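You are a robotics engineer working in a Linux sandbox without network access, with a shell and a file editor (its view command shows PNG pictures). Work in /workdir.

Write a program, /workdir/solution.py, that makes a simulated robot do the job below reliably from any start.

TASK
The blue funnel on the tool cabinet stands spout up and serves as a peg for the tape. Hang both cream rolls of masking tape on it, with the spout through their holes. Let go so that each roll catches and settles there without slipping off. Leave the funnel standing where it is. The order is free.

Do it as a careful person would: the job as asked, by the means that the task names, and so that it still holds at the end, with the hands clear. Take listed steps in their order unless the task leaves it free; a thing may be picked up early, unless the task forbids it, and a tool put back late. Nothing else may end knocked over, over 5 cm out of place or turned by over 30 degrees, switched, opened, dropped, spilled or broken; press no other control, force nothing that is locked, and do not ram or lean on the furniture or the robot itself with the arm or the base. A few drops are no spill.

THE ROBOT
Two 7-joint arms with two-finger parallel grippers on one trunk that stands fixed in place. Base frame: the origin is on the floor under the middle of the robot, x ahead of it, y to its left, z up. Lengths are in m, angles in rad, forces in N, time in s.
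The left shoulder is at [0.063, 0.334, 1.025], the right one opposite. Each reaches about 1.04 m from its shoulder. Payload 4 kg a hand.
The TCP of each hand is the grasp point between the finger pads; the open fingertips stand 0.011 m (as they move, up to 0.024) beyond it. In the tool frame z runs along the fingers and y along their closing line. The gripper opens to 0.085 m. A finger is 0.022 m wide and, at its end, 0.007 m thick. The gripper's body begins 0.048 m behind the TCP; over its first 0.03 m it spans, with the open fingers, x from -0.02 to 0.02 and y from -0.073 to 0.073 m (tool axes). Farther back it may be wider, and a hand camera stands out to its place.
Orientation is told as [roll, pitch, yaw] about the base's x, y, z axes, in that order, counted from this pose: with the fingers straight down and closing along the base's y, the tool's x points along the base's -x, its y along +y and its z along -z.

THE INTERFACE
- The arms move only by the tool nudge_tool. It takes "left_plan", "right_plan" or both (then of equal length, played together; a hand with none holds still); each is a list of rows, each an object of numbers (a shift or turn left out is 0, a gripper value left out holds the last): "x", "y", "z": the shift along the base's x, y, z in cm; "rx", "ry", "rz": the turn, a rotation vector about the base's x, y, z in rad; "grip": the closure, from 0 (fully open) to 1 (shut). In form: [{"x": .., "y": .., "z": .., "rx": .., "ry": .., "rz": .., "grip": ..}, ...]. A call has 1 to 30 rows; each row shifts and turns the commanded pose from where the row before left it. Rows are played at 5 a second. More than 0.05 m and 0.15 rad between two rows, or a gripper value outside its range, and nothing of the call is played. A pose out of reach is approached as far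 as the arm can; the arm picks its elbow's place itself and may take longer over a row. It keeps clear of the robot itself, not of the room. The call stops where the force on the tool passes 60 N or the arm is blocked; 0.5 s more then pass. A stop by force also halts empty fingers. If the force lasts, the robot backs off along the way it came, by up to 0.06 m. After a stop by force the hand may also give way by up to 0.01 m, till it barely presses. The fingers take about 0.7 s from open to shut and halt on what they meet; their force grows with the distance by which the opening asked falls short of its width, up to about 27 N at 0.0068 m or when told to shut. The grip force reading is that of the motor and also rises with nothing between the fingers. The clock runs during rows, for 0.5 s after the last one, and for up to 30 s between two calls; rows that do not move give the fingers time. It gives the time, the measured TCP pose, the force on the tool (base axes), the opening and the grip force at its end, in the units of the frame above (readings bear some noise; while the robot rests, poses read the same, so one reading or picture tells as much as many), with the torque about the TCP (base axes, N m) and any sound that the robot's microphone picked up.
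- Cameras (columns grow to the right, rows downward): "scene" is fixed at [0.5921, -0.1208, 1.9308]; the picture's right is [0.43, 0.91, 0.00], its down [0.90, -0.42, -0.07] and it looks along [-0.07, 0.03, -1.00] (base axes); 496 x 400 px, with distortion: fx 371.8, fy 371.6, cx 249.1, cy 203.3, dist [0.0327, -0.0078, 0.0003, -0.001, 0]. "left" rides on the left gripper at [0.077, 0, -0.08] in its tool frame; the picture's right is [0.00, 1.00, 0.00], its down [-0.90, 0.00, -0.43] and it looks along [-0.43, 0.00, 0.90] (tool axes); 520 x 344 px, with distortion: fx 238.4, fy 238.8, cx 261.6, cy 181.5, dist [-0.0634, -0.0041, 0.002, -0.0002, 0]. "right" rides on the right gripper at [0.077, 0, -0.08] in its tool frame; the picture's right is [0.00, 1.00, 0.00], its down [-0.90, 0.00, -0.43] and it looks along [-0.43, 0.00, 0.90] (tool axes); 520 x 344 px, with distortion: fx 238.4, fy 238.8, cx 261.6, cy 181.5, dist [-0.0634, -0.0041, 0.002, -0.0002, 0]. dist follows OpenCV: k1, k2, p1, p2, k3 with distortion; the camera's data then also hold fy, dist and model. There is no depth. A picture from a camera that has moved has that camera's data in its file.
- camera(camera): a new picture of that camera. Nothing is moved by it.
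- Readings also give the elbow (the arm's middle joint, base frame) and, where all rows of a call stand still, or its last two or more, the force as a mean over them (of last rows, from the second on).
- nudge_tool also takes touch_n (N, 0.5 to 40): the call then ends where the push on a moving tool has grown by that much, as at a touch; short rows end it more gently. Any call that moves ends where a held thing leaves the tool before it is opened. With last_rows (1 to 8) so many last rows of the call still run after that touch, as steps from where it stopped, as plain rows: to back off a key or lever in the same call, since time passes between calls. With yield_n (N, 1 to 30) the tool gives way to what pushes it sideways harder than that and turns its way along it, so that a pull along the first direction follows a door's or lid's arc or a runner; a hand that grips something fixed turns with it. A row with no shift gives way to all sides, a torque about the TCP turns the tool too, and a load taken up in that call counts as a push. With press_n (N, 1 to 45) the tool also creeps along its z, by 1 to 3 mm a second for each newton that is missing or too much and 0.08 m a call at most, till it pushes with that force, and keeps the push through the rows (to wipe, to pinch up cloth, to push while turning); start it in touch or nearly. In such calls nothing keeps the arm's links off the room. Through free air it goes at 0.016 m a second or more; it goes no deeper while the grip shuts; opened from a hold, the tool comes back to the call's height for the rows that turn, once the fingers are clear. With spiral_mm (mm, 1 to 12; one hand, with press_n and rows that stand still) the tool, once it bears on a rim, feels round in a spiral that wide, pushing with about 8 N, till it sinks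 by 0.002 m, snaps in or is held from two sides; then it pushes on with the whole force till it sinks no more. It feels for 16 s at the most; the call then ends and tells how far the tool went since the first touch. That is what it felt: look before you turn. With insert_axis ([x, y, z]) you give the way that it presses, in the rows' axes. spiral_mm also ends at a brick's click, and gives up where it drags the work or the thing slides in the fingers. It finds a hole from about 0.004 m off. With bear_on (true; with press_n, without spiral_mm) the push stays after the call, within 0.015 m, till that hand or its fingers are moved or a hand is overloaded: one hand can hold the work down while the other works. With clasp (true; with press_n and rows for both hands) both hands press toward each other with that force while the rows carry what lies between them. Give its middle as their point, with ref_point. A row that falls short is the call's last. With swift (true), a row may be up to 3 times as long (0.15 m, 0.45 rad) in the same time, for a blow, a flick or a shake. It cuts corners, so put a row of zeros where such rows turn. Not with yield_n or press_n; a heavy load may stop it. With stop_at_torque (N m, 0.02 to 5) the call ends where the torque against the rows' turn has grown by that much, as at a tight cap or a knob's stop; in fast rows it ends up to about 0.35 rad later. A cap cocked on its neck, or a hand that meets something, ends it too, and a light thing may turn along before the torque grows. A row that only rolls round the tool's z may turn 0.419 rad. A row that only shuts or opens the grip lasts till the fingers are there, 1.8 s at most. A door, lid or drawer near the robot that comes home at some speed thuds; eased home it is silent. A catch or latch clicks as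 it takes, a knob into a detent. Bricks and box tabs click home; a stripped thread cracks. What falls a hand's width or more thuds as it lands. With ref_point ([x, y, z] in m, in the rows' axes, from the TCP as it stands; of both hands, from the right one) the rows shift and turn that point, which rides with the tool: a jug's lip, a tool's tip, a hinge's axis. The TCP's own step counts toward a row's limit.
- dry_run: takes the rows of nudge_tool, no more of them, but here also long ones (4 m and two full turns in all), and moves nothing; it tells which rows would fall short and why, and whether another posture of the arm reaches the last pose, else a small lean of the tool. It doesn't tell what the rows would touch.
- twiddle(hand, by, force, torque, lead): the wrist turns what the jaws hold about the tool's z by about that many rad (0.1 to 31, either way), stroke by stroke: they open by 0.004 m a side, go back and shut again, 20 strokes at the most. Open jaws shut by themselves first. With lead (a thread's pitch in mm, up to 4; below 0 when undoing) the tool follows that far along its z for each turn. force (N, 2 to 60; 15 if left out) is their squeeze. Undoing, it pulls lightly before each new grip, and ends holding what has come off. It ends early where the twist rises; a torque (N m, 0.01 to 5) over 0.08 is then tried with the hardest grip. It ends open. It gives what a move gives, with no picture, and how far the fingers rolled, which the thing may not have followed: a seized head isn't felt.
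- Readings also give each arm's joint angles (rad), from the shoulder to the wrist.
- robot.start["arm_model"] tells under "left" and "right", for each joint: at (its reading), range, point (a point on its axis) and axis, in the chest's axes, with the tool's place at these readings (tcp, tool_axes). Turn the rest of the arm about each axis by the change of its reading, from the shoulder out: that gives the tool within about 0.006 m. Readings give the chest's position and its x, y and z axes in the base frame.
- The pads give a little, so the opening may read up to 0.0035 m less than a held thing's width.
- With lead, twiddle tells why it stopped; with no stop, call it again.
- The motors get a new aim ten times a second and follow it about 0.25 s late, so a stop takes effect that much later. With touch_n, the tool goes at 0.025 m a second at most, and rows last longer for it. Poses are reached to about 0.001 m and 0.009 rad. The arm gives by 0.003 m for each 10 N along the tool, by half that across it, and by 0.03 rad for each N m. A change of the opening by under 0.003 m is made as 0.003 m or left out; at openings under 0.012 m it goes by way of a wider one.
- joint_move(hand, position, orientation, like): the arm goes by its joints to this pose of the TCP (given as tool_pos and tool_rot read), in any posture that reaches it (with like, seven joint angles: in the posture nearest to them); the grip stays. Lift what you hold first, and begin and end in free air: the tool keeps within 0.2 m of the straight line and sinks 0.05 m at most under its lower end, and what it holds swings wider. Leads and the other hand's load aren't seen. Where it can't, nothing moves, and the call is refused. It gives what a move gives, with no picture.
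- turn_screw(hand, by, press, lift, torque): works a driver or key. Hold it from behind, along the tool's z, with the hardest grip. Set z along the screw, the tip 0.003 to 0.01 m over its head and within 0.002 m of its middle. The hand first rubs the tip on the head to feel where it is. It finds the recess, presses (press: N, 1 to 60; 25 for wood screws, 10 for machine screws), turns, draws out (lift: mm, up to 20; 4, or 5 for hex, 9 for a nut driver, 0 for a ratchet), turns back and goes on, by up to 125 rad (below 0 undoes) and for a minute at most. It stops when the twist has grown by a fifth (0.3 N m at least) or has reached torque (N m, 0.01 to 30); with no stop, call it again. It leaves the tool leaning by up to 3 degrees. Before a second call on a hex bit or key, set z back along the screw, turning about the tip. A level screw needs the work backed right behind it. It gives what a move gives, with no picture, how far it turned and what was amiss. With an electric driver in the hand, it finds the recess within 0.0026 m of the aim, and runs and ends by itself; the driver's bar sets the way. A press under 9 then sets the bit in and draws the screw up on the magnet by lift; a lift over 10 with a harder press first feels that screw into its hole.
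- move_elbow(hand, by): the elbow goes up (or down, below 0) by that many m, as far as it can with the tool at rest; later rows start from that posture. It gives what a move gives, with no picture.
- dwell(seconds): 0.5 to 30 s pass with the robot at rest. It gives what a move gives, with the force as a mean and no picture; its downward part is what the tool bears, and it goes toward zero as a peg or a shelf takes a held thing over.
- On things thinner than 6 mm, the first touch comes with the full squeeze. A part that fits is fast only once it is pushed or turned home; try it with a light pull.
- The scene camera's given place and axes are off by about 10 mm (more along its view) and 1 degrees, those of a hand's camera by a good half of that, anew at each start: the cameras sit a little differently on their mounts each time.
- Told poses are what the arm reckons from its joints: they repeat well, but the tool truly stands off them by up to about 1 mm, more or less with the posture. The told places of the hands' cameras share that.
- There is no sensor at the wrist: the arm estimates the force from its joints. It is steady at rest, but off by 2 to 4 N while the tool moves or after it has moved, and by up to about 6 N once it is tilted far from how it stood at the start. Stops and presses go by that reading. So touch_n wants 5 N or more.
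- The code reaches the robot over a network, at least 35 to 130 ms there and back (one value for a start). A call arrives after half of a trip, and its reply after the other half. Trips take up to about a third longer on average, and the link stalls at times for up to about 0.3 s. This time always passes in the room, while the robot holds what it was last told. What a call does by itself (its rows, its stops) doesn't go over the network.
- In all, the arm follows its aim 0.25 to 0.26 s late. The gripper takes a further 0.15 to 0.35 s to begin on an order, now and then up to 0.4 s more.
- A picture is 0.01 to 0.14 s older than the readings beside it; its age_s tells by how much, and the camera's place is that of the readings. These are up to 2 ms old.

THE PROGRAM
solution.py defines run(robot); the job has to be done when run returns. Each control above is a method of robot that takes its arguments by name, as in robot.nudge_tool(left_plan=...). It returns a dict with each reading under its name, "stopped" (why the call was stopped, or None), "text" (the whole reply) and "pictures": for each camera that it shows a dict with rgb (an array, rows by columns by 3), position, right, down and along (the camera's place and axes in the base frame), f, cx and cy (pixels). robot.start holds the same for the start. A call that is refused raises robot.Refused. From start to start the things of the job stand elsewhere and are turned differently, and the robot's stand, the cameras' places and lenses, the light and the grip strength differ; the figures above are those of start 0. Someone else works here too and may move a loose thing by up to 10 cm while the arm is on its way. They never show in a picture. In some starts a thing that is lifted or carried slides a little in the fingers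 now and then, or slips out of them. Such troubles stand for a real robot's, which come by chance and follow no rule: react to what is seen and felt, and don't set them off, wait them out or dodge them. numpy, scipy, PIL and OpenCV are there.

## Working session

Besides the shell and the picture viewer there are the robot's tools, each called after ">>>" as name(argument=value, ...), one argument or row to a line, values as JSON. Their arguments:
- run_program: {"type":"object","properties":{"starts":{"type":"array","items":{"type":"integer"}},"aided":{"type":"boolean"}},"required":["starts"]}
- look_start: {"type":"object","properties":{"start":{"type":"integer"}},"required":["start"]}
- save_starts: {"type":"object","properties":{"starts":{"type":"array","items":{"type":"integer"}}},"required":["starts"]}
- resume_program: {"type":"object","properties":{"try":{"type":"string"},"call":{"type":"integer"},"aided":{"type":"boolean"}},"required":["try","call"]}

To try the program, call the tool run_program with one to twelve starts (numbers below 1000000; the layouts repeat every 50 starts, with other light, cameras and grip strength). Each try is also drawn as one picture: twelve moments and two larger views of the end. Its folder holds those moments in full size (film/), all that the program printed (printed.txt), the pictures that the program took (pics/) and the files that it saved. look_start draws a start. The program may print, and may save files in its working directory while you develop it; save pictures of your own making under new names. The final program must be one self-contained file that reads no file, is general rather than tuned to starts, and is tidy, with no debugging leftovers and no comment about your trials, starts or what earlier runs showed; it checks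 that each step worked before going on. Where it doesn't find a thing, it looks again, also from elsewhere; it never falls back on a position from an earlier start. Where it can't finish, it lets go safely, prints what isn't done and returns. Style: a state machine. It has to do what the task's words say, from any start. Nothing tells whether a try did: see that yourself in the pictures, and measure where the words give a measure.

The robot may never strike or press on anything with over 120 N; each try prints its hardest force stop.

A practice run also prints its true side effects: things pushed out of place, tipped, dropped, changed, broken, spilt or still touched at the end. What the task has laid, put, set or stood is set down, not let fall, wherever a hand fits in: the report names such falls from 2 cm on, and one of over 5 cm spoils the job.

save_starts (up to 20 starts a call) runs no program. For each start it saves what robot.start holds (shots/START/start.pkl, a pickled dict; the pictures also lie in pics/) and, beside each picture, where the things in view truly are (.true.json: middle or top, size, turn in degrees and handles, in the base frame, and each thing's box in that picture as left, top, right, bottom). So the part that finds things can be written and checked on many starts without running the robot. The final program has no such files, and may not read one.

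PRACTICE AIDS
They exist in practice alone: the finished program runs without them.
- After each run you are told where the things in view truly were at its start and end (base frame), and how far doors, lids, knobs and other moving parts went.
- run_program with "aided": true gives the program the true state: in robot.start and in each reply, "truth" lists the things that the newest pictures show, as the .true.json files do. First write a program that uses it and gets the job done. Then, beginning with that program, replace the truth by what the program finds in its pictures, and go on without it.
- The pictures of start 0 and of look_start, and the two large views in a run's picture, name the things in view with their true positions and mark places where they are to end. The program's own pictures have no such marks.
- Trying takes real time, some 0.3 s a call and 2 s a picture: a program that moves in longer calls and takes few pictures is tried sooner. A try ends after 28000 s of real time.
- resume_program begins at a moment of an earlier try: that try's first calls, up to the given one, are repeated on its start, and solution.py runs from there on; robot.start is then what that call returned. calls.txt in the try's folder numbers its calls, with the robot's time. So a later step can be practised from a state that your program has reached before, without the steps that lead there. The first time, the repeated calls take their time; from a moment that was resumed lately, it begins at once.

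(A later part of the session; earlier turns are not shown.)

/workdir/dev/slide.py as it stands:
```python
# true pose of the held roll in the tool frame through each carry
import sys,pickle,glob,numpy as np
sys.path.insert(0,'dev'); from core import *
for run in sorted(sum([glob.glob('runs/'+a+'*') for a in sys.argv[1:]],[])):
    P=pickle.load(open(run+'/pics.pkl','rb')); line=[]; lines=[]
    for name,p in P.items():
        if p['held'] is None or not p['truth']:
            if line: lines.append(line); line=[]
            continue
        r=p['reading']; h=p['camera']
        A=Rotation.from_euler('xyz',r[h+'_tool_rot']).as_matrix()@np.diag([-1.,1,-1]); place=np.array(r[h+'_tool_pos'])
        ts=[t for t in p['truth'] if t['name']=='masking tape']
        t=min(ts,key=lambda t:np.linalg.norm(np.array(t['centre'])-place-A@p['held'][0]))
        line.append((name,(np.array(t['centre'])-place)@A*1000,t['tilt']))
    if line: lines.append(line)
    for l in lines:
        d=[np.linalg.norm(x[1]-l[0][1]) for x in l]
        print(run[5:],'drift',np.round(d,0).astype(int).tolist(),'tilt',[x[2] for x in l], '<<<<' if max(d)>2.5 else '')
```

```bash
cd /workdir; cat dev/p4_job.py
```

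```text
# ------------------------------------------------------------------------------------ moving

class Setback(Exception):
    """A step didn't work; the job goes on from the given state, or else from a fresh look at everything."""

    def __init__(self, reason, resume=None):
        super().__init__(reason)
        self.resume = resume


class Arms:
    """Both arms, with their newest readings."""

    def __init__(self, robot):
        self.robot, self.reading = robot, robot.start
        self.camera_rise = {"scene": 0.0, "left": 0.0, "right": 0.0}
        self.turned_out = False

    def pose(self, hand):
        turn = Rotation.from_euler("xyz", self.reading[hand + "_tool_rot"]).as_matrix()
        return np.array(self.reading[hand + "_tool_pos"]), turn @ np.diag([-1.0, 1.0, -1.0])

    def opening(self, hand):
        return self.reading[hand + "_gripper_width"]

    def holds(self, hand):
        """Whether the fingers squeeze something as thick as a roll's wall."""
        return 0.012 < self.opening(hand) < 0.034 and self.reading[hand + "_gripper_force"] > 5

    def look(self, camera):
        return View(self.robot.camera(camera=camera)["pictures"][camera], self.camera_rise[camera])

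    def look_down(self, hand):
        """A look that also corrects the camera's told height, where a loose roll is in view."""
        view = self.look(hand)
        error = height_error(view)
        self.camera_rise[hand] -= error
        view.origin = view.origin - error * UP
        return view

    def play(self, rows, **options):
        try:
            self.reading = self.robot.nudge_tool(**{hand + "_plan": plan for hand, plan in rows.items()}, **options)
        except self.robot.Refused as refusal:
            raise Setback(f"a move was refused ({refusal})") from refusal

    def set_opening(self, hand, opening):
        self.play({hand: [{"grip": float(1 - opening / MAX_OPENING)}]})

    def glide(self, goals, step=0.04, opening=None, guarded=False):
        """Moves hands straight to their (place, axes), easing in and out; tells whether they arrived."""
        for _ in range(3):
            ways = {hand: self.way_to(hand, *goal) for hand, goal in goals.items()}
            length = max(max(np.linalg.norm(w[:3]) / step, np.linalg.norm(w[3:]) / 0.13) for w in ways.values())
            count = int(np.ceil(length)) + 1
            shares = np.ones(count)
            shares[[0, -1]] = 0.5
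            shares = np.append((shares / shares.sum())[:29], 0.0)
            grip = {} if opening is None else {"grip": float(1 - opening / MAX_OPENING)}
            rows = {hand: [dict(zip(("x", "y", "z", "rx", "ry", "rz"),
                                    (share * way * [100, 100, 100, 1, 1, 1]).tolist()), **grip) for share in shares]
                    for hand, way in ways.items()}
            self.play(rows, **({"touch_n": TOUCH} if guarded else {}))
            if self.reading["stopped"]:
                return False
            left_over = [self.way_to(hand, *goal) for hand, goal in goals.items()]
            if all(np.linalg.norm(w[:3]) < 0.003 and np.linalg.norm(w[3:]) < 0.03 for w in left_over):
                return True
        return False

    def way_to(self, hand, place, axes):
        now_place, now_axes = self.pose(hand)
        return np.append(place - now_place, Rotation.from_matrix(axes @ now_axes.T).as_rotvec())

    def move(self, hand, place, axes, **options):
        if not self.glide({hand: (place, axes)}, **options):
            raise Setback(f"the {hand} hand didn't get there ({self.reading['stopped'] or 'out of reach'})")

    def rise(self, hand):
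        """Straight up, until the fingertips are above the spout."""
        place, axes = self.pose(hand)
        if place[2] < TRAVEL + 0.01:
            self.glide({hand: (at_height(place, TRAVEL + 0.02), axes)}, step=0.02)

    def park(self, hands):
        """Puts these hands beside the robot, out of the other's way and out of the scene camera's."""
        rests = {hand: (np.array([0.27, 0.46 * side, 1.22]), hand_axes(0.0, 0.15)) for hand, side in SIDES.items()}
        if not self.turned_out:
            self.glide({hand: self.half_turned(hand, rests[hand][0]) for hand in SIDES})
            self.turned_out, hands = True, SIDES
        goals = {hand: rests[hand] for hand in hands if np.linalg.norm(self.way_to(hand, *rests[hand])) > 0.05}
        if goals:
            self.glide(goals)

    def half_turned(self, hand, rest):
        """Halfway to the rest, the camera swinging outward by the way that unwinds the wrist."""
        place, axes = self.pose(hand)
        model = self.robot.start["arm_model"][hand]
        way = -np.sign(model["at"][6] * model["axis"][6][2])
        return (place + rest) / 2, Rotation.from_rotvec(way * np.pi / 2 * UP).as_matrix() @ axes

    def make_room_for(self, hand):
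        self.park([other for other in SIDES if other != hand])


# ----------------------------------------------------------------------------------- the job

class World:
    """What has been seen on the cabinet."""

    def __init__(self):
        self.peg = None               # the middle of the funnel's base
        self.top = None               # the uppermost roll on the funnel
        self.hung = 0                 # how many rolls a close look has shown on the funnel
        self.counted = False          # whether that look is newer than the last mishap
        self.loose = []
        self.rim, self.clutter = np.empty((0, 3)), np.empty((0, 3))
        self.from_afar = False        # whether the places bear the scene camera's error

    def read(self, view):
        """Notes the funnel if the picture shows it; gives whether it does, and the loose rolls."""
        rolls = find_rolls(view)
        hung = [roll for roll in rolls if is_hung(view, roll)]
        peg = foot_under(hung[0]) if hung else find_funnel(view)
        if peg is not None:
            self.peg, self.top = peg, hung[0] if hung else None
        return peg is not None, [on_mat(view, roll) for roll in rolls if roll not in hung]

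    def match(self, seen):
        """Which of the seen rolls each loose one is, the nearest first."""
        pairs = {}
        for known, roll in sorted(product(self.loose, seen), key=lambda p: level_distance(p[0].centre, p[1].centre)):
            if known not in pairs and roll not in pairs.values() and level_distance(known.centre, roll.centre) < 0.16:
                pairs[known] = roll
        return pairs

    def next_rolls(self):
        """The loose rolls that lie under no other; of these, first any that is in the funnel's way."""
        def covers(upper, lower):
            return (level_distance(upper.centre, lower.centre) < 1.95 * ROLL_OUTER
                    and upper.centre[2] > lower.centre[2] + 0.004)

        free = [roll for roll in self.loose if not any(covers(other, roll) for other in self.loose)]
        return [roll for roll in free if level_distance(roll.centre, self.peg) < 1.8 * ROLL_OUTER] or free

    def shift(self, offset, peg_too):
        """Takes the scene camera's error out of the places."""
        self.peg, self.rim, self.clutter = self.peg + peg_too * offset, self.rim + offset, self.clutter + offset
        for roll in self.loose:
            roll.centre = roll.centre + offset


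class State(Enum):
    SURVEY = auto()
    SEARCH = auto()
    PLAN = auto()
    APPROACH = auto()
    ALIGN = auto()
    GRASP = auto()
    LIFT = auto()
    SIGHT = auto()
    CENTRE = auto()
    THREAD = auto()
    RELEASE = auto()
    INSPECT = auto()
    SET_DOWN = auto()
    RECOVER = auto()
    FINISH = auto()
    END = auto()


class Job:
    """The state machine: each state is the method of its name, and returns the next state."""

    def __init__(self, robot):
        self.arms, self.world = Arms(robot), World()
        self.planner = Planner({hand: ArmShape(robot.start, hand) for hand in SIDES}, self.world)
        self.task = None              # the plan in hand
        self.held = None              # the roll in the fingers, in the tool frame
        self.last_hang = None         # the plan that last took a roll to the funnel
        self.setbacks = 0

    def run(self):
        state = State.SURVEY
        while state is not State.END:
            try:
                state = getattr(self, state.name.lower())()
            except Setback as setback:
                state = self.after(setback, state)

    def after(self, setback, state):
        print(f"{state.name.lower()}: {setback}")
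        self.setbacks += 1
        if state is State.FINISH:
            return State.END
        return (setback.resume or State.RECOVER) if self.setbacks <= MAX_SETBACKS else State.FINISH

    @property
    def hand(self):
        return self.task.grip.hand

    # Finding the things.

    def survey(self):
        """Looks the cabinet over with the scene camera."""
        world, view = self.world, self.arms.look("scene")
        _, loose = world.read(view)
        world.loose, world.from_afar = [roll for roll in loose if roll.support > 0.5][:ROLLS], True
        if world.peg is not None:
            world.rim, world.clutter = find_obstacles(view, world.peg)
            if world.loose:
                return State.PLAN
            if world.top is not None and self.last_hang is not None and not world.counted:
                return State.INSPECT
        return State.SEARCH

    def search(self):
        """Looks for what the scene camera doesn't show, with each hand's camera from a few places."""
        world = self.world
        for hand, (ahead, aside) in product(SIDES, ((0.48, 0.15), (0.62, 0.15), (0.55, -0.05))):
            self.arms.make_room_for(hand)
            self.arms.move(hand, np.array([ahead, aside * SIDES[hand], TRAVEL + 0.1]), hand_axes(0.0, 0.5),
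                           opening=MAX_OPENING)
            view = self.arms.look_down(hand)
            world.loose = world.read(view)[1] or world.loose
            if world.peg is not None and world.loose:
                world.rim, world.clutter = find_obstacles(view, world.peg)
                world.from_afar = False
                return State.PLAN
        print("Can't find", "the funnel." if world.peg is None else "a roll that is still to be hung.")
        return State.FINISH

    def plan(self):
        """Chooses the next roll, the hand and the grip."""
        self.task = self.planner.choose(self.world.next_rolls())
        if self.task is None:
            raise Setback("no hand can get at a roll")
        return State.APPROACH

    # Picking a roll up.

    def look_at_roll(self):
        """Measures the loose rolls with the hand's camera; gives how far off the task's roll was."""
        world, roll = self.world, self.task.roll
        funnel_seen, rolls = world.read(self.arms.look_down(self.hand))
        seen = world.match(rolls)
        if roll not in seen:
            return np.inf
        offset = seen[roll].centre - roll.centre
        if world.from_afar and np.linalg.norm(offset) < 0.05:
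            world.shift(at_height(offset, 0.0), peg_too=not funnel_seen)
        world.from_afar = False
        world.loose = (world.loose + [found for found in rolls if found not in seen.values()])[:ROLLS]
        before = Roll(roll.centre, roll.normal)
        for known, found in seen.items():
            known.centre, known.normal = found.centre, found.normal
        return np.linalg.norm(roll.centre - before.centre) + 0.03 * angle_between(roll.normal, before.normal)

    def look_from_above(self):
        """Checks from high up that the task's roll lies where the plan has it, and is free to take."""
        change = self.look_at_roll()
        if np.isinf(change):
            raise Setback("the roll isn't where it was")
        if change > 0.02 or self.task.roll not in self.world.next_rolls():
            raise Setback("the roll lies otherwise than planned for", State.PLAN)

    def approach(self):
        """Goes high above the roll and takes a first look at it."""
        task = self.task
        self.arms.make_room_for(self.hand)
        place, axes = task.grip.pose(task.roll, task.pick_heading)
        self.arms.move(self.hand, place + (TRAVEL - task.roll.centre[2]) * UP, axes, opening=STRADDLE)
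        self.look_from_above()
        return State.ALIGN

    def align(self):
        """Hovers just over the roll's wall until a look shows the roll at rest under the fingers."""
        task = self.task
        for _ in range(4):
            place, axes = task.grip.pose(task.roll, task.pick_heading)
            self.arms.move(self.hand, place + HOVER * task.roll.normal, axes, step=0.025)
            change = self.look_at_roll()
            if change < 0.004:
                return State.GRASP
            if change > 0.02:
                break
        self.arms.rise(self.hand)
        self.look_from_above()
        raise Setback("the roll has moved", State.PLAN)

    def grasp(self):
        """Goes down round the wall, makes sure that it is between the fingers, and shuts them."""
        task = self.task
        self.arms.move(self.hand, *task.grip.pose(task.roll, task.pick_heading), step=0.005, guarded=True)
        seen = fit_roll(self.arms.look(self.hand), task.roll)
        if seen.support < 0.3 or np.linalg.norm(seen.centre - task.roll.centre) > 0.012:
            raise Setback("the roll's wall isn't between the fingers")
        self.arms.set_opening(self.hand, 0.0)
        if not self.arms.holds(self.hand):
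            raise Setback("the fingers missed the roll")
        self.take_hold_of(task.roll)
        return State.LIFT

    def take_hold_of(self, roll):
        place, axes = self.arms.pose(self.hand)
        self.held = Roll((roll.centre - place) @ axes, roll.normal @ axes)

    def held_roll(self):
        place, axes = self.arms.pose(self.hand)
        return Roll(place + axes @ self.held.centre, axes @ self.held.normal)

    def look_at_held(self):
        """Measures anew how the roll sits in the fingers; gives the picture."""
        view, guess = self.arms.look(self.hand), self.held_roll()
        if not self.arms.holds(self.hand):
            raise Setback("the roll slipped out of the fingers")
        seen = fit_roll(view, guess)
        if seen.support < 0.45:
            axes = self.arms.pose(self.hand)[1]
            tries = [Roll(guess.centre + shift, guess.normal) for shift in np.vstack([0.012 * axes.T, -0.012 * axes.T])]
            seen = max([seen] + [fit_roll(view, roll) for roll in tries], key=lambda roll: roll.support)
        if seen.support > 0.3:
            if angle_between(seen.normal, guess.normal) < 0.05:
                seen.normal = guess.normal
            self.take_hold_of(seen)
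        return view

    def carry_to(self, centre, heading, **options):
        """Moves the held roll, level, to this place; tells whether it got there."""
        axes = hand_axes(heading, self.task.grip.tilt)
        axes = swing(axes @ self.held.normal, UP) @ axes
        arrived = self.arms.glide({self.hand: (centre - axes @ self.held.centre, axes)}, **options)
        if not self.arms.holds(self.hand):
            raise Setback("the roll slipped out of the fingers")
        return arrived

    def lift(self):
        """Raises the roll above the spout's height and checks that it came along."""
        self.look_at_held()
        place, axes = self.arms.pose(self.hand)
        self.arms.glide({self.hand: (place + (TRAVEL - self.held_roll().centre[2]) * UP, axes)}, step=0.02)
        self.look_at_held()
        self.world.loose = [roll for roll in self.world.loose if roll is not self.task.roll]
        if self.task.stopover is not None:
            return State.SET_DOWN
        self.last_hang = self.task
        return State.SIGHT

    # Hanging it.

    def sight(self):
        """Stops short of the funnel, where the camera sees it past the roll."""
        world, heading = self.world, self.task.place_heading
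        self.arms.rise(self.hand)
        for short, higher in ((SIGHTING, 0.0), (SIGHTING + 0.04, 0.08)):
            self.carry_to(at_height(world.peg, TRAVEL + higher) - short * forward(heading), heading, step=0.03)
            if world.read(self.look_at_held())[0]:
                return State.CENTRE
        raise Setback("the funnel isn't where it was")

    def toward_fingers(self):
        """The level direction from the held roll's middle to the place where it is pinched."""
        return unit(at_height(self.arms.pose(self.hand)[0] - self.held_roll().centre, 0.0))

    def follow_funnel(self):
        """Measures the funnel anew through the held roll's hole; the fingers hide much of it."""
        world, view = self.world, self.look_at_held()
        if world.top is None:
            top = None
            peg, _, support = fit_outline(view, funnel_outline, world.peg, UP, 0.008)
        else:
            top = Roll(*fit_outline(view, roll_outline, world.top.centre, world.top.normal, 0.008))
            peg, support = foot_under(top), top.support
        spout = np.vstack([peg + (FUNNEL_HEIGHT - down) * UP + SPOUT_RADIUS * spokes(12) for down in (0, 0.01, 0.02)])
        if support < 0.1 or view.is_blue(spout).mean() < 0.2:
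            raise Setback("the spout isn't in the roll's hole", State.SIGHT)
        world.peg, world.top = peg, top

    def release_point(self):
        """The held roll's middle where it is let go: just clear of what will bear it."""
        peg, top = self.world.peg, self.world.top
        if top is None:     # a little higher and to the side, so that the inner finger has room to open
            return peg + (SEAT + 0.009 + ROLL_WIDTH / 2) * UP + 0.004 * self.toward_fingers()
        return at_height(peg, max(top.centre[2], MAT + SEAT + ROLL_WIDTH / 2) + ROLL_WIDTH + 0.003)

    def centre(self):
        """Brings the roll's hole above the spout."""
        for _ in range(3):
            self.carry_to(at_height(self.world.peg, TRAVEL), self.task.place_heading, step=0.03)
            self.follow_funnel()
            if level_distance(self.held_roll().centre, self.world.peg) < 0.01 and self.held_roll().lean < 0.15:
                return State.THREAD
        raise Setback("the roll won't stay above the spout")

    def thread(self):
        """Lowers the roll round the spout, with a correction on the way down."""
        heading = self.task.place_heading
        if not self.carry_to(self.release_point() + 0.025 * UP, heading, step=0.005, guarded=True):
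            raise Setback("the roll met something on its way down", State.SIGHT)
        self.follow_funnel()
        self.carry_to(self.release_point(), heading, step=0.004, guarded=True)
        if self.held_roll().centre[2] > self.release_point()[2] + 0.015:
            raise Setback("the roll didn't get down to its seat", State.SIGHT)
        return State.RELEASE

    def let_go(self):
        """Opens the fingers a little, draws them out of the roll and up."""
        self.arms.set_opening(self.hand, self.arms.opening(self.hand) + 0.007)
        self.held = None
        place, axes = self.arms.pose(self.hand)
        self.arms.glide({self.hand: (place + 0.03 * UP, axes)}, step=0.005)
        self.arms.rise(self.hand)

    def release(self):
        self.let_go()
        return State.INSPECT

    def inspect(self):
        """Looks at the funnel from near and counts its rolls by the height of the uppermost."""
        world, grip, heading = self.world, self.last_hang.grip, self.last_hang.place_heading
        self.arms.make_room_for(grip.hand)
        before = int(world.top is not None)
        for short in (INSPECTION, INSPECTION + 0.05):
            place, axes = grip.pose(Roll(at_height(world.peg, TRAVEL) - short * forward(heading), UP), heading)
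            self.arms.move(grip.hand, place, axes, opening=MAX_OPENING)
            if world.read(self.arms.look(grip.hand))[0]:
                break
        else:
            raise Setback("the funnel isn't where it was")
        underside = world.top.centre[2] - ROLL_WIDTH / 2 - MAT if world.top else None
        world.hung = 0 if world.top is None else 1 + int(underside > SEAT + ROLL_WIDTH / 2 + 0.002)
        world.counted = True
        if world.hung == ROLLS:
            return State.FINISH
        if self.task and world.hung <= before:
            raise Setback("the roll didn't stay on the funnel")
        if world.loose:
            return State.PLAN
        self.arms.park(SIDES)
        return State.SURVEY

    # Putting things right.

    def put_down(self, spot, heading):
        self.arms.rise(self.hand)
        self.carry_to(at_height(spot, TRAVEL), heading, step=0.03)
        self.look_at_held()
        self.carry_to(spot + 0.03 * UP, heading, step=0.02)
        self.carry_to(spot - 0.002 * UP, heading, step=0.004, guarded=True)
        self.let_go()

    def set_down(self):
        """Sets the roll down where the other hand can take it on."""
        self.put_down(self.task.stopover, self.task.place_heading)
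        self.world.loose.append(Roll(self.task.stopover, UP))
        return State.PLAN

    def clear_hands(self):
        """Puts a roll that is still held back where it lay, and takes both hands away."""
        if self.held is not None and self.arms.holds(self.hand):
            self.put_down(at_height(self.task.roll.centre, MAT + ROLL_WIDTH / 2), self.task.pick_heading)
        elif self.task is not None and self.arms.holds(self.hand):
            self.let_go()
        self.held = self.task = None
        for hand in SIDES:
            self.arms.rise(hand)
        self.arms.park(SIDES)

    def recover(self):
        self.world.counted = False
        self.clear_hands()
        return State.SURVEY

    def finish(self):
        hung = self.world.hung
        print("Both rolls hang on the funnel." if hung == ROLLS
              else f"Not done: only {hung} of {ROLLS} rolls are known to hang on the funnel.")
        self.clear_hands()
        return State.END


def run(robot):
    Job(robot).run()
```

```bash
cd /workdir; cat runs/013_start71/log.txt | cut -c1-260; echo; cat runs/013_start71/printed.txt | cut -c1-260; cat dev/harness.py
```

```text
PRINT scenario none 0
[survey]
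   pic 0survey scene [('mask', [0.607, -0.162, 0.972], 0), ('funn', [0.728, 0.093, 1.022], 0), ('mask', [0.56, 0.237, 0.972], 0)]
   cpu=0.4 loose=[([0.609, -0.181, 0.972], 0.0, 0.96), ([0.557, 0.218, 0.972], 0.0, 0.87)] rise={'scene': 0.0, 'left': 0.0, 'right': 0.0} peg=[0.7204, 0.0671, 0.96] top=None hung=0
[plan]
   cpu=0.3 Grip(hand='left', tilt=0.7, side=1) cost=0.0 roll=[0.609, -0.181, 0.972] headings=-0.75,-0.38 stop=None
[approach]
   t=4.3 left rows=15 p=[0.2924, 0.3316, 1.2142] F=[1.5, 0.6, 1.5] w=0.0852 gf=0.0 q=[1.08, -0.3, 0.7, 1.49, 0.2, 1.87, 1.23] elbow=[0.01, 0.44, 1.43]   
   t=4.3 right rows=15 p=[0.3181, -0.2738, 1.2141] F=[-0.2, -0.4, 0.6] w=0.0852 gf=0.0 q=[0.44, -0.1, 0.2, 1.42, 0.02, 1.83, 1.34] elbow=[0.02, -0.35, 1.44]   
   t=7.8 left rows=15 p=[0.2706, 0.4606, 1.2192] F=[1.2, 1.0, 1.8] w=0.0852 gf=0.0 q=[0.51, -0.37, 0.66, 1.52, 0.2, 1.77, 0.2] elbow=[-0.07, 0.41, 1.42]   
   t=7.8 right rows=15 p=[0.27, -0.4601, 1.2201] F=[-1.6, -1.2, 1.0] w=0.0852 gf=0.1 q=[0.03, -0.27, 0.45, 1.51, 0.05, 1.74, 0.43] elbow=[-0.05, -0.34, 1.43]   
   t=12.8 left rows=21 p=[0.5711, -0.2088, 1.137] F=[0.9, 0.1, 1.5] w=0.0624 gf=0.1 q=[0.85, 0.58, 0.04, 1.0, 0.04, 0.86, -0.09] elbow=[0.22, 0.16, 1.38]   
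   pic 1approach left [('mask', [0.607, -0.162, 0.972], 0), ('funn', [0.728, 0.093, 1.022], 0), ('mask', [0.56, 0.237, 0.972], 0)]
   cpu=0.6 loose=[([0.603, -0.167, 0.972], 0.0, 0.96), ([0.552, 0.232, 0.972], 0.0, 0.87)] rise={'scene': 0.0, 'left': 0.0073, 'right': 0.0} peg=[0.7149, 0.0812, 0.96] top=None hung=0
[align]
   t=15.3 left rows=7 p=[0.5657, -0.1946, 1.0307] F=[1.6, 0.4, 2.4] w=0.0624 gf=0.0 q=[0.84, 0.59, 0.03, 1.33, 0.05, 0.52, -0.1] elbow=[0.22, 0.16, 1.38]   
   pic 2align left [('mask', [0.607, -0.162, 0.972], 0), ('funn', [0.728, 0.093, 1.022], 0), ('mask', [0.56, 0.237, 0.972], 0)]
   cpu=0.5 loose=[([0.605, -0.168, 0.972], 0.0, 0.96), ([0.552, 0.232, 0.972], 0.0, 0.87)] rise={'scene': 0.0, 'left': 0.0077, 'right': 0.0}
[grasp]
   t=18.4 left rows=10 p=[0.5669, -0.1962, 0.9938] F=[1.3, -0.3, 0.7] w=0.0624 gf=0.0 q=[0.84, 0.63, 0.04, 1.38, 0.05, 0.43, -0.11] elbow=[0.23, 0.15, 1.36]   
   pic 3grasp left [('mask', [0.607, -0.162, 0.972], 0), ('funn', [0.728, 0.093, 1.022], 0), ('mask', [0.56, 0.237, 0.972], 0)]
   t=19.9 left rows=1 p=[0.567, -0.1963, 0.9945] F=[1.3, -0.3, 0.3] w=0.0201 gf=27.9 q=[0.84, 0.63, 0.04, 1.38, 0.05, 0.44, -0.1] elbow=[0.23, 0.15, 1.36]   
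   cpu=0.1 held=[-0.0079, -0.0466, 0.022] [0.64, 0.0, -0.77]
[lift]
   pic 4lift left [('mask', [0.606, -0.17, 0.973], 0), ('funn', [0.728, 0.093, 1.022], 0), ('mask', [0.56, 0.237, 0.972], 0)]
   t=22.5 left rows=10 p=[0.5671, -0.1961, 1.1365] F=[1.6, 0.4, -0.3] w=0.0201 gf=28.2 q=[0.83, 0.55, 0.02, 1.06, 0.04, 0.84, -0.08] elbow=[0.21, 0.17, 1.38]   
   pic 5lift left [('mask', [0.606, -0.169, 1.115], 0), ('funn', [0.728, 0.093, 1.022], 0), ('mask', [0.56, 0.237, 0.972], 0)]
   cpu=0.1 held=[-0.0042, -0.0404, 0.0252] [0.64, 0.0, -0.77]
[sight]
   t=25.8 left rows=13 p=[0.5206, 0.115, 1.1369] F=[1.7, 0.3, -0.2] w=0.0201 gf=28.0 q=[0.62, 0.0, 0.16, 1.79, 0.09, 0.65, -0.13] elbow=[0.07, 0.33, 1.45]   
   pic 6sight left [('mask', [0.547, 0.154, 1.115], 0), ('funn', [0.728, 0.093, 1.022], 0), ('mask', [0.56, 0.237, 0.972], 0)]
   cpu=0.6 peg=[0.7204, 0.0807, 0.96] top=None hung=0 held=[-0.0047, -0.0404, 0.0252] [0.64, 0.0, -0.77]
[centre]
   t=28.8 left rows=9 p=[0.694, 0.048, 1.1368] F=[0.6, 1.1, -0.5] w=0.0195 gf=27.6 q=[0.54, 0.44, 0.19, 1.23, -0.11, 0.78, 0.04] elbow=[0.22, 0.24, 1.4]   
   pic 7centre left [('mask', [0.721, 0.087, 1.115], 0), ('funn', [0.728, 0.093, 1.022], 0), ('mask', [0.56, 0.237, 0.972], 0)]
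   cpu=0.1 peg=[0.7208, 0.0809, 0.96] top=None hung=0 held=[-0.0044, -0.0406, 0.0249] [0.64, 0.0, -0.77]
[thread]
   t=33.0 left rows=18 p=[0.6908, 0.0446, 1.0606] F=[0.3, 0.6, 0.4] w=0.0195 gf=28.0 q=[0.55, 0.48, 0.18, 1.42, -0.11, 0.55, 0.02] elbow=[0.23, 0.23, 1.4]   
   pic 8thread left [('mask', [0.717, 0.084, 1.039], 0), ('funn', [0.728, 0.093, 1.022], 0), ('mask', [0.56, 0.237, 0.972], 0)]
   t=35.5 left rows=9 p=[0.6925, 0.0449, 1.0353] F=[1.2, 0.2, 1.2] w=0.0195 gf=27.4 q=[0.55, 0.51, 0.17, 1.45, -0.11, 0.49, 0.03] elbow=[0.24, 0.23, 1.39]   
   cpu=0.1 peg=[0.7223, 0.0811, 0.96] top=None hung=0 held=[-0.004, -0.0405, 0.0248] [0.64, 0.0, -0.77]
[release]
   t=36.7 left rows=1 p=[0.6925, 0.0449, 1.0354] F=[1.2, 0.8, 1.3] w=0.0273 gf=0.0 q=[0.55, 0.51, 0.17, 1.45, -0.11, 0.49, 0.03] elbow=[0.24, 0.23, 1.39]   
   t=39.0 left rows=9 p=[0.6922, 0.0453, 1.066] F=[0.4, 2.8, 2.1] w=0.0273 gf=0.0 q=[0.55, 0.48, 0.18, 1.4, -0.1, 0.58, 0.02] elbow=[0.23, 0.23, 1.4]   
   t=40.7 left rows=6 p=[0.6921, 0.0454, 1.1341] F=[0.2, 0.7, 0.4] w=0.0273 gf=0.1 q=[0.55, 0.45, 0.19, 1.23, -0.09, 0.78, 0.0] elbow=[0.22, 0.24, 1.4]   
   cpu=0.0
[inspect]
   t=42.3 left rows=5 p=[0.605, 0.0783, 1.1379] F=[1.5, 1.1, 0.8] w=0.0852 gf=0.1 q=[0.6, 0.22, 0.19, 1.55, -0.02, 0.68, -0.04] elbow=[0.14, 0.28, 1.44]   
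   pic 9inspect left [('mask', [0.72, 0.083, 1.007], 3), ('funn', [0.727, 0.091, 1.022], 0), ('mask', [0.56, 0.237, 0.972], 0)]
   cpu=0.4 loose=[([0.552, 0.232, 0.972], 0.0, 0.87)] rise={'scene': 0.0, 'left': 0.0077, 'right': 0.0} peg=[0.7205, 0.078, 0.96] top=([0.7189, 0.0787, 1.004], 0.04, 0.92) hung=1
[plan]
   cpu=0.1 Grip(hand='right', tilt=0.7, side=-1) cost=0.0 roll=[0.552, 0.232, 0.972] headings=0.86,0.56 stop=None
[approach]
   t=46.4 left rows=15 p=[0.2694, 0.4607, 1.2197] F=[2.0, 0.8, 1.6] w=0.0852 gf=0.1 q=[0.37, -0.34, 0.61, 1.52, 0.16, 1.75, 0.26] elbow=[-0.06, 0.39, 1.42]   
   t=51.3 right rows=21 p=[0.511, 0.2564, 1.1389] F=[-1.7, -0.2, 0.9] w=0.0624 gf=0.1 q=[0.73, 0.61, -0.43, 1.0, 0.42, 0.9, -0.3] elbow=[0.24, -0.18, 1.37]   
   pic 10approach right [('mask', [0.72, 0.083, 1.007], 3), ('funn', [0.727, 0.091, 1.022], 0), ('mask', [0.56, 0.237, 0.972], 0)]
   cpu=0.9 loose=[([0.567, 0.226, 0.972], 0.0, 0.87), ([0.759, 0.045, 0.972], 0.0, 0.46)] rise={'scene': 0.0, 'left': 0.0077, 'right': 0.0046} peg=[0.7205, 0.078, 0.96] top=([0.7189, 0.0787, 1.004], 0.04, 0.92) hung=1
PRINT approach: the roll lies otherwise than planned for
[plan]
   cpu=0.2
PRINT plan: no hand can get at a roll
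[recover]
   t=57.3 right rows=22 p=[0.269, -0.4595, 1.2208] F=[-1.0, 0.1, 1.6] w=0.0624 gf=0.2 q=[0.01, -0.27, 0.43, 1.51, 0.05, 1.74, 0.43] elbow=[-0.05, -0.34, 1.43]   
   cpu=0.0
[survey]
   pic 11survey scene [('mask', [0.72, 0.083, 1.007], 3), ('funn', [0.727, 0.091, 1.022], 0), ('mask', [0.56, 0.237, 0.972], 0)]
   cpu=0.4 loose=[([0.557, 0.218, 0.972], 0.0, 0.87)] rise={'scene': 0.0, 'left': 0.0077, 'right': 0.0046} peg=[0.7185, 0.0664, 0.96] top=([0.7185, 0.0664, 1.0045], 0.0, 1.0) hung=1
[plan]
   cpu=0.1 Grip(hand='right', tilt=0.7, side=-1) cost=0.0 roll=[0.557, 0.218, 0.972] headings=0.84,0.55 stop=None
[approach]
   t=62.6 right rows=21 p=[0.5182, 0.2439, 1.137] F=[-3.9, -0.3, 1.0] w=0.0624 gf=0.0 q=[0.71, 0.6, -0.43, 1.02, 0.43, 0.9, -0.3] elbow=[0.24, -0.18, 1.38]   
   pic 12approach right [('mask', [0.72, 0.083, 1.007], 3), ('funn', [0.727, 0.091, 1.022], 0), ('mask', [0.56, 0.237, 0.972], 0)]
   cpu=0.9 loose=[([0.566, 0.226, 0.972], 0.0, 0.87)] rise={'scene': 0.0, 'left': 0.0077, 'right': 0.0043} peg=[0.73, 0.0717, 0.96] top=([0.7272, 0.0735, 1.0086], 0.08, 0.58) hung=1
[align]
   t=65.4 right rows=7 p=[0.526, 0.2509, 1.0302] F=[-1.6, 0.4, 0.8] w=0.0624 gf=0.0 q=[0.72, 0.66, -0.36, 1.26, 0.49, 0.59, -0.4] elbow=[0.26, -0.17, 1.36]   
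   pic 13align right [('mask', [0.72, 0.083, 1.007], 3), ('funn', [0.727, 0.091, 1.022], 0), ('mask', [0.627, 0.261, 0.972], 0)]
   t=68.2 right rows=8 p=[0.5269, 0.2511, 1.1351] F=[-3.3, -0.3, 0.5] w=0.0624 gf=0.0 q=[0.71, 0.62, -0.42, 1.0, 0.42, 0.89, -0.28] elbow=[0.25, -0.18, 1.37]   
   pic 14align right [('mask', [0.72, 0.083, 1.007], 3), ('funn', [0.727, 0.091, 1.022], 0), ('mask', [0.627, 0.261, 0.972], 0)]
   cpu=1.4 loose=[([0.634, 0.251, 0.972], 0.0, 0.87)] rise={'scene': 0.0, 'left': 0.0077, 'right': 0.0046}
PRINT align: the roll has moved
[plan]
   cpu=0.1 Grip(hand='left', tilt=0.7, side=1) cost=0.1 roll=[0.634, 0.251, 0.972] headings=0.06,-0.37 stop=None
[approach]
   t=74.1 right rows=22 p=[0.2702, -0.4617, 1.2187] F=[-1.0, -0.1, 0.1] w=0.0624 gf=0.1 q=[-0.01, -0.27, 0.43, 1.52, 0.04, 1.73, 0.45] elbow=[-0.05, -0.33, 1.43]   
   t=77.5 left rows=14 p=[0.6285, 0.204, 1.138] F=[1.7, 1.2, 1.6] w=0.0624 gf=0.1 q=[0.54, 0.2, 0.24, 1.57, 0.3, 0.74, -0.55] elbow=[0.14, 0.29, 1.44]   
   pic 15approach left [('mask', [0.72, 0.083, 1.007], 3), ('funn', [0.727, 0.091, 1.022], 0), ('mask', [0.627, 0.261, 0.972], 0)]
   cpu=0.8 loose=[([0.627, 0.257, 0.972], 0.0, 0.87)] rise={'scene': 0.0, 'left': 0.0068, 'right': 0.0046} peg=[0.7232, 0.0765, 0.96] top=([0.7219, 0.0787, 1.0041], 0.07, 0.91) hung=1
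[align]
   t=80.3 left rows=7 p=[0.6224, 0.2101, 1.0297] F=[0.7, 0.2, 0.3] w=0.0624 gf=0.0 q=[0.58, 0.28, 0.3, 1.84, 0.42, 0.4, -0.71] elbow=[0.16, 0.27, 1.43]   
   pic 16align left [('mask', [0.72, 0.083, 1.007], 3), ('funn', [0.727, 0.091, 1.022], 0), ('mask', [0.627, 0.261, 0.972], 0)]
   cpu=0.6 loose=[([0.629, 0.256, 0.972], 0.0, 0.87)] rise={'scene': 0.0, 'left': 0.0078, 'right': 0.0046}
[grasp]
   t=83.3 left rows=9 p=[0.6244, 0.2099, 0.9956] F=[-1.4, -1.2, 0.5] w=0.0624 gf=0.0 q=[0.62, 0.34, 0.36, 1.89, 0.46, 0.3, -0.79] elbow=[0.18, 0.25, 1.42]   
   pic 17grasp left [('mask', [0.72, 0.083, 1.007], 3), ('funn', [0.727, 0.091, 1.022], 0), ('mask', [0.627, 0.261, 0.972], 0)]
   t=85.1 left rows=1 p=[0.6242, 0.2096, 0.9967] F=[-1.3, -0.7, 2.7] w=0.018 gf=28.3 q=[0.62, 0.34, 0.36, 1.89, 0.46, 0.3, -0.79] elbow=[0.18, 0.25, 1.42]   
   cpu=0.1 held=[-0.0093, -0.0463, 0.0239] [0.65, -0.0, -0.76]
[lift]
   pic 18lift left [('mask', [0.72, 0.083, 1.007], 3), ('funn', [0.727, 0.091, 1.022], 0), ('mask', [0.63, 0.256, 0.972], 0)]
   t=87.8 left rows=10 p=[0.6239, 0.2094, 1.1386] F=[1.6, 0.7, 0.4] w=0.0177 gf=27.9 q=[0.54, 0.19, 0.23, 1.58, 0.31, 0.74, -0.55] elbow=[0.13, 0.29, 1.44]   
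   pic 19lift left [('mask', [0.72, 0.083, 1.007], 3), ('funn', [0.727, 0.091, 1.022], 0), ('mask', [0.63, 0.255, 1.113], 2)]
   cpu=0.1 held=[-0.0079, -0.0402, 0.0272] [0.65, -0.0, -0.76]
[sight]
   t=89.8 left rows=7 p=[0.5316, 0.1097, 1.1399] F=[2.5, 0.3, 0.6] w=0.0177 gf=27.6 q=[0.55, 0.03, 0.08, 1.76, 0.1, 0.65, -0.16] elbow=[0.08, 0.33, 1.45]   
   pic 20sight left [('mask', [0.72, 0.083, 1.007], 3), ('funn', [0.727, 0.091, 1.022], 0), ('mask', [0.556, 0.148, 1.114], 2)]
   cpu=0.5 peg=[0.7223, 0.0778, 0.96] top=([0.7202, 0.0788, 1.0018], 0.06, 0.91) hung=1 held=[-0.0077, -0.0398, 0.0274] [0.65, -0.0, -0.76]
[centre]
   t=92.5 left rows=8 p=[0.6974, 0.0446, 1.1411] F=[0.9, -0.3, 0.8] w=0.0177 gf=27.6 q=[0.51, 0.45, 0.12, 1.2, -0.02, 0.78, -0.04] elbow=[0.22, 0.24, 1.4]   
   pic 21centre left [('mask', [0.72, 0.083, 1.007], 3), ('funn', [0.727, 0.091, 1.022], 0), ('mask', [0.723, 0.084, 1.115], 1)]
   cpu=0.1 peg=[0.7217, 0.0782, 0.96] top=([0.7196, 0.0792, 1.0018], 0.06, 0.4) hung=1 held=[-0.0078, -0.0401, 0.0272] [0.65, -0.0, -0.76]
[thread]
   t=96.0 left rows=14 p=[0.6955, 0.0448, 1.0835] F=[0.0, 1.8, 2.6] w=0.0177 gf=27.6 q=[0.51, 0.47, 0.11, 1.35, -0.02, 0.61, -0.05] elbow=[0.23, 0.24, 1.4]   
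   pic 22thread left [('mask', [0.72, 0.083, 1.007], 3), ('funn', [0.727, 0.091, 1.022], 0), ('mask', [0.721, 0.084, 1.058], 1)]
   t=98.5 left rows=9 p=[0.6969, 0.0407, 1.0592] F=[0.3, -0.3, 1.1] w=0.0177 gf=28.0 q=[0.51, 0.5, 0.11, 1.39, -0.02, 0.55, -0.05] elbow=[0.24, 0.24, 1.39]   
   cpu=0.1 peg=[0.7223, 0.0733, 0.96] top=([0.7203, 0.0743, 1.0018], 0.06, 0.14) hung=1 held=[-0.0075, -0.0397, 0.0272] [0.65, -0.0, -0.76]
[release]
   t=100.1 left rows=1 p=[0.6969, 0.0407, 1.0593] F=[0.2, -0.1, 1.5] w=0.0249 gf=0.1 q=[0.51, 0.5, 0.11, 1.39, -0.02, 0.55, -0.05] elbow=[0.24, 0.24, 1.39]   
   t=102.5 left rows=9 p=[0.6969, 0.0404, 1.089] F=[1.5, 1.0, -0.1] w=0.0249 gf=0.0 q=[0.51, 0.48, 0.11, 1.33, -0.02, 0.64, -0.05] elbow=[0.23, 0.24, 1.4]   
   t=104.0 left rows=5 p=[0.6969, 0.0412, 1.1352] F=[1.8, 0.9, 1.0] w=0.0249 gf=0.1 q=[0.51, 0.46, 0.11, 1.21, -0.02, 0.78, -0.05] elbow=[0.23, 0.24, 1.4]   
   cpu=0.0
[inspect]
   t=105.5 left rows=5 p=[0.6049, 0.0684, 1.1368] F=[2.1, -1.0, 1.4] w=0.0849 gf=0.1 q=[0.58, 0.23, 0.12, 1.53, 0.06, 0.69, -0.13] elbow=[0.14, 0.28, 1.43]   
   pic 23inspect left [('mask', [0.721, 0.084, 1.007], 2), ('funn', [0.727, 0.091, 1.022], 0), ('mask', [0.722, 0.08, 1.032], 2)]
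   cpu=0.3 loose=[] rise={'scene': 0.0, 'left': 0.0078, 'right': 0.0046} peg=[0.722, 0.074, 0.96] top=([0.7221, 0.0751, 1.029], 0.03, 0.73) hung=2
[finish]
PRINT Both rolls hang on the funnel.
   t=109.7 left rows=16 p=[0.2704, 0.4609, 1.2197] F=[0.7, 0.7, 2.7] w=0.0849 gf=0.0 q=[0.3, -0.32, 0.58, 1.52, 0.13, 1.75, 0.31] elbow=[-0.06, 0.37, 1.42]   
   cpu=0.0

scenario none 0
approach: the roll lies otherwise than planned for
plan: no hand can get at a roll
align: the roll has moved
Both rolls hang on the funnel.


# ================= development harness =================
import pickle as _pickle, time as _time
_run = run
_print = print
_logf = open('log.txt', 'w')
def _log(*a): _print(*a, file=_logf, flush=True)
def print(*a): _print(*a); _log('PRINT', *a)
def _r(x, n=4): return None if x is None else np.round(np.array(x, float), n).tolist()
class _Spy:
    def __init__(s, robot): s.r = robot; s.start = robot.start; s.Refused = robot.Refused; s.pics = {}; s.state = ''; s.job = None
    def nudge_tool(s, **k):
        r = s.r.nudge_tool(**k)
        for h in SIDES:
            if h + '_plan' in k:
                _log(f"   t={r['time_s']} {h} rows={len(k[h+'_plan'])} p={r[h+'_tool_pos']} F={r[h+'_contact_force']} w={r[h+'_gripper_width']} gf={r[h+'_gripper_force']} q={_r(r[h+'_joint angles'],2)} elbow={_r(r[h+'_elbow'],2)} {r['stopped'] or ''} {[l for l in r['text'].splitlines() if 'sound' in l or 'thud' in l] or ''} {list(r.get('pictures') or [])or ''}")
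        return r
    def camera(s, camera):
        r = s.r.camera(camera=camera); p = dict(r['pictures'][camera]); p['truth'] = r.get('truth'); p['reading'] = {k: v for k, v in s.job.arms.reading.items() if k not in ('pictures', 'arm_model')}
        j = s.job; p['state'] = s.state; p['rise'] = j.arms.camera_rise[camera]; p['camera'] = camera
        p['held'] = None if j.held is None else (j.held.centre, j.held.normal); p['peg'] = j.world.peg
        p['top'] = None if j.world.top is None else (j.world.top.centre, j.world.top.normal)
        name = f'{len(s.pics)}{s.state}'; s.pics[name] = p
        _log('   pic', name, camera, [(t['name'][:4], t['centre'], t.get('tilt')) for t in r.get('truth', []) if t['name'] in ('masking tape', 'funnel')])
        return r
def run(robot):
    spy = _Spy(robot); job = Job(spy); spy.job = job
    for st in State:
        if st is State.END: continue
        def wrap(f, name):
            def g():
                spy.state = name; t0 = _time.process_time(); _log(f'[{name}]')
                try: return f()
                finally:
                    w = job.world; t = job.task
                    msg = f'   cpu={_time.process_time()-t0:.1f}'
                    if name in ('survey', 'search', 'approach', 'align', 'inspect'): msg += f' loose={[(_r(r.centre,3), round(r.lean,2), round(r.support,2)) for r in w.loose]} rise={ {k: round(float(v),4) for k,v in job.arms.camera_rise.items()} }'
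                    if name in ('survey', 'search', 'approach', 'sight', 'centre', 'thread', 'inspect'): msg += f' peg={_r(w.peg)} top={w.top and (_r(w.top.centre), round(w.top.lean,2), round(w.top.support,2))} hung={w.hung}'
                    if name == 'plan' and t: msg += f' {t.grip} cost={t.cost:.1f} roll={_r(t.roll.centre,3)} headings={t.pick_heading:.2f},{t.place_heading:.2f} stop={_r(t.stopover)}'
                    if job.held is not None: msg += f' held={_r(job.held.centre)} {_r(job.held.normal,2)}'
                    _log(msg)
            return g
        setattr(job, st.name.lower(), wrap(getattr(job, st.name.lower()), st.name.lower()))
    if '_inject' in globals(): _inject(job, spy)
    try: job.run()
    finally: _pickle.dump(spy.pics, open('pics.pkl', 'wb'))
```

```bash
cd /workdir; cat dev/ov.py; grep -n -B8 -A3 "PRINT approach" runs/013_start26/log.txt | cut -c1-330; python3 dev/slide.py 013; python3 dev/stats.py 013
```

```text
import sys,pickle,cv2,numpy as np
sys.path.insert(0,'dev'); from core import *
def overlay(run,name,scale=2):
    P=pickle.load(open(run+'/pics.pkl','rb')); p=P[name]; v=View(p,p['rise'])
    im=cv2.resize(p['rgb'][:,:,::-1].copy(),None,fx=scale,fy=scale,interpolation=cv2.INTER_CUBIC)
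    def dots(pts,c):
        for u in v.project(pts): cv2.circle(im,tuple(int(x) for x in (u+0.5)*scale),1,c,-1)
    if p['peg'] is not None:
        if p['top'] is None:
            for e in funnel_outline(v,p['peg'],UP): dots(e[0],(0,255,255))
        else:
            for e in roll_outline(v,*p['top']): dots(e[0],(0,255,0))
        cone=p['peg']+0.06*UP+0.01*spokes(12); dots(np.vstack([cone,cone+0.03*UP]),(0,0,255))
    if p['held'] is not None:
        r=p['reading']; h=p['camera']
        A=Rotation.from_euler('xyz',r[h+'_tool_rot']).as_matrix()@np.diag([-1.,1,-1]); c=np.array(r[h+'_tool_pos'])+A@p['held'][0]
        for e in roll_outline(v,c,A@p['held'][1]): dots(e[0],(255,0,255))
    cv2.putText(im,run[5:]+' '+name,(5,20),0,0.6,(0,255,255),2)
    return im
if __name__=='__main__':
    a=sys.argv[1:]; ims=[overlay('runs/'+x.split(':')[0],x.split(':')[1],1.5) for x in a]
    if len(ims)%2: ims.append(ims[0]*0)
    cv2.imwrite('m.png',np.vstack([np.hstack(ims[i:i+2]) for i in range(0,len(ims),2)]))
50-   cpu=0.4 loose=[([0.605, 0.219, 0.972], 0.0, 0.89)] rise={'scene': 0.0, 'left': -0.0072, 'right': 0.0} peg=[0.6251, -0.0449, 0.96] top=([0.6238, -0.0451, 1.0056], 0.03, 0.92) hung=1
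51-[plan]
52-   cpu=0.1 Grip(hand='right', tilt=0.7, side=1) cost=0.0 roll=[0.605, 0.219, 0.972] headings=0.80,0.48 stop=None
53-[approach]
54-   t=47.4 left rows=15 p=[0.2705, 0.459, 1.2195] F=[0.0, 0.2, 1.1] w=0.0853 gf=0.0 q=[-0.23, -0.24, 0.29, 1.5, -0.01, 1.74, 0.52] elbow=[-0.04, 0.31, 1.43]   
55-   t=52.2 right rows=21 p=[0.6335, 0.181, 1.1381] F=[1.7, -0.7, 0.7] w=0.0624 gf=0.0 q=[0.55, 0.68, -0.36, 0.86, 0.25, 0.93, -0.04] elbow=[0.29, -0.2, 1.35]   
56-   pic 10approach right [('mask', [0.628, -0.05, 1.005], 2), ('funn', [0.632, -0.059, 1.022], 0), ('mask', [0.613, 0.201, 0.972], 0)]
57-   cpu=0.5 loose=[([0.617, 0.2, 0.972], 0.0, 0.89)] rise={'scene': 0.0, 'left': -0.0072, 'right': 0.0059} peg=[0.6251, -0.0449, 0.96] top=([0.6238, -0.0451, 1.0056], 0.03, 0.92) hung=1
58:PRINT approach: the roll lies otherwise than planned for
59-[plan]
60-   cpu=0.1 Grip(hand='right', tilt=0.7, side=1) cost=0.0 roll=[0.617, 0.2, 0.972] headings=0.77,0.48 stop=None
61-[approach]
013_start24 drift [0, 0, 1, 0, 1] tilt [0, 0, 1, 0, 0] 
013_start24 drift [0, 1, 0, 1, 1] tilt [0, 0, 0, 0, 0] 
013_start25 drift [0, 1, 1, 0, 1] tilt [0, 0, 1, 0, 0] 
013_start25 drift [0, 1, 1, 0, 1] tilt [1, 1, 1, 0, 1] 
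013_start26 drift [0, 1, 0, 1, 1] tilt [0, 0, 0, 0, 0] 
013_start26 drift [0, 1, 1, 1, 1] tilt [0, 0, 0, 0, 0] 
013_start27 drift [0, 1, 1, 1, 1] tilt [0, 0, 0, 0, 0] 
013_start27 drift [0, 1, 1, 1, 1] tilt [0, 0, 0, 0, 0] 
013_start28 drift [0, 1, 1, 1, 0] tilt [0, 0, 1, 1, 1] 
013_start28 drift [0, 1, 1, 1, 1] tilt [0, 0, 0, 0, 0] 
013_start52 drift [0, 0, 1, 1, 0] tilt [0, 1, 1, 1, 1] 
013_start52 drift [0, 1, 1, 1, 0] tilt [0, 1, 0, 0, 0] 
013_start56 drift [0, 1, 0, 1, 0] tilt [0, 0, 0, 0, 0] 
013_start56 drift [0, 1, 1, 1, 2] tilt [0, 0, 0, 1, 1] 
013_start57 drift [0, 1, 1, 1, 1] tilt [1, 1, 1, 1, 1] 
013_start57 drift [0, 1, 1, 1, 1] tilt [0, 0, 1, 0, 1] 
013_start69 drift [0, 1, 1, 1, 1] tilt [0, 0, 1, 0, 1] 
013_start69 drift [0, 0, 1, 1, 1] tilt [0, 0, 1, 0, 0] 
013_start70 drift [0, 0, 0, 1, 1] tilt [0, 0, 1, 1, 1] 
013_start70 drift [0, 1, 1, 1, 1] tilt [0, 0, 0, 0, 0] 
013_start71 drift [0, 1, 1, 1, 1] tilt [0, 0, 0, 0, 0] 
013_start71 drift [0, 1, 2, 2, 1] tilt [0, 2, 2, 1, 1] 
013_start79 drift [0, 1, 1] tilt [0, 0, 0] 
013_start79 drift [0, 0, 0, 1, 0] tilt [0, 0, 0, 0, 0] 
013_start79 drift [0, 1, 1, 1, 0] tilt [0, 0, 0, 0, 0] 
013_start24 ['ahead 8 w 19.6 f 38', 'ahead 10 w 19.6 f 38'] funnel moved 4 rolls [(1.005, 2, 2), (1.03, 0, 2)]
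013_start25 ['ahead 9 w 18.0 f 39', 'ahead 8 w 19.6 f 39'] funnel moved 2 rolls [(1.005, 2, 2), (1.03, 0, 2)]
013_start26 ['ahead 9 w 19.2 f 28', 'ahead 10 w 19.2 f 28'] funnel moved 3 rolls [(1.005, 1, 1), (1.03, 3, 1)]
013_start27 ['ahead 8 w 18.0 f 26', 'ahead 8 w 18.0 f 26'] funnel moved 1 rolls [(1.005, 2, 1), (1.03, 1, 1)]
013_start28 ['ahead 7 w 20.0 f 36', 'ahead 10 w 19.6 f 36'] funnel moved 1 rolls [(1.005, 1, 1), (1.03, 2, 1)]
013_start52 ['ahead 8 w 19.6 f 42', 'ahead 8 w 17.6 f 43'] funnel moved 3 rolls [(1.005, 1, 1), (1.03, 10, 1)]
013_start56 ['ahead 10 w 19.5 f 43', 'ahead 9 w 19.5 f 43'] funnel moved 4 rolls [(1.005, 0, 1), (1.03, 2, 1)]
013_start57 ['ahead 9 w 20.0 f 30', 'ahead 8 w 18.7 f 30'] funnel moved 2 rolls [(1.007, 1, 2), (1.032, 1, 2)]
013_start69 ['ahead 8 w 20.1 f 36', 'ahead 8 w 20.1 f 36'] funnel moved 1 rolls [(1.005, 1, 1), (1.03, 2, 1)]
013_start70 ['ahead 8 w 20.0 f 35', 'ahead 9 w 19.2 f 35'] funnel moved 3 rolls [(1.005, 0, 1), (1.03, 2, 1)]
013_start71 ['ahead 10 w 20.1 f 28', 'ahead 9 w 18.0 f 28'] funnel moved 2 rolls [(1.007, 1, 2), (1.032, 3, 2)]
013_start79 ['ahead 8 w 20.0 f 42', 'ahead 8 w 18.8 f 42', 'ahead 9 w 20.0 f 42'] funnel moved 1 rolls [(1.005, 2, 2), (1.03, 2, 2)]
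```

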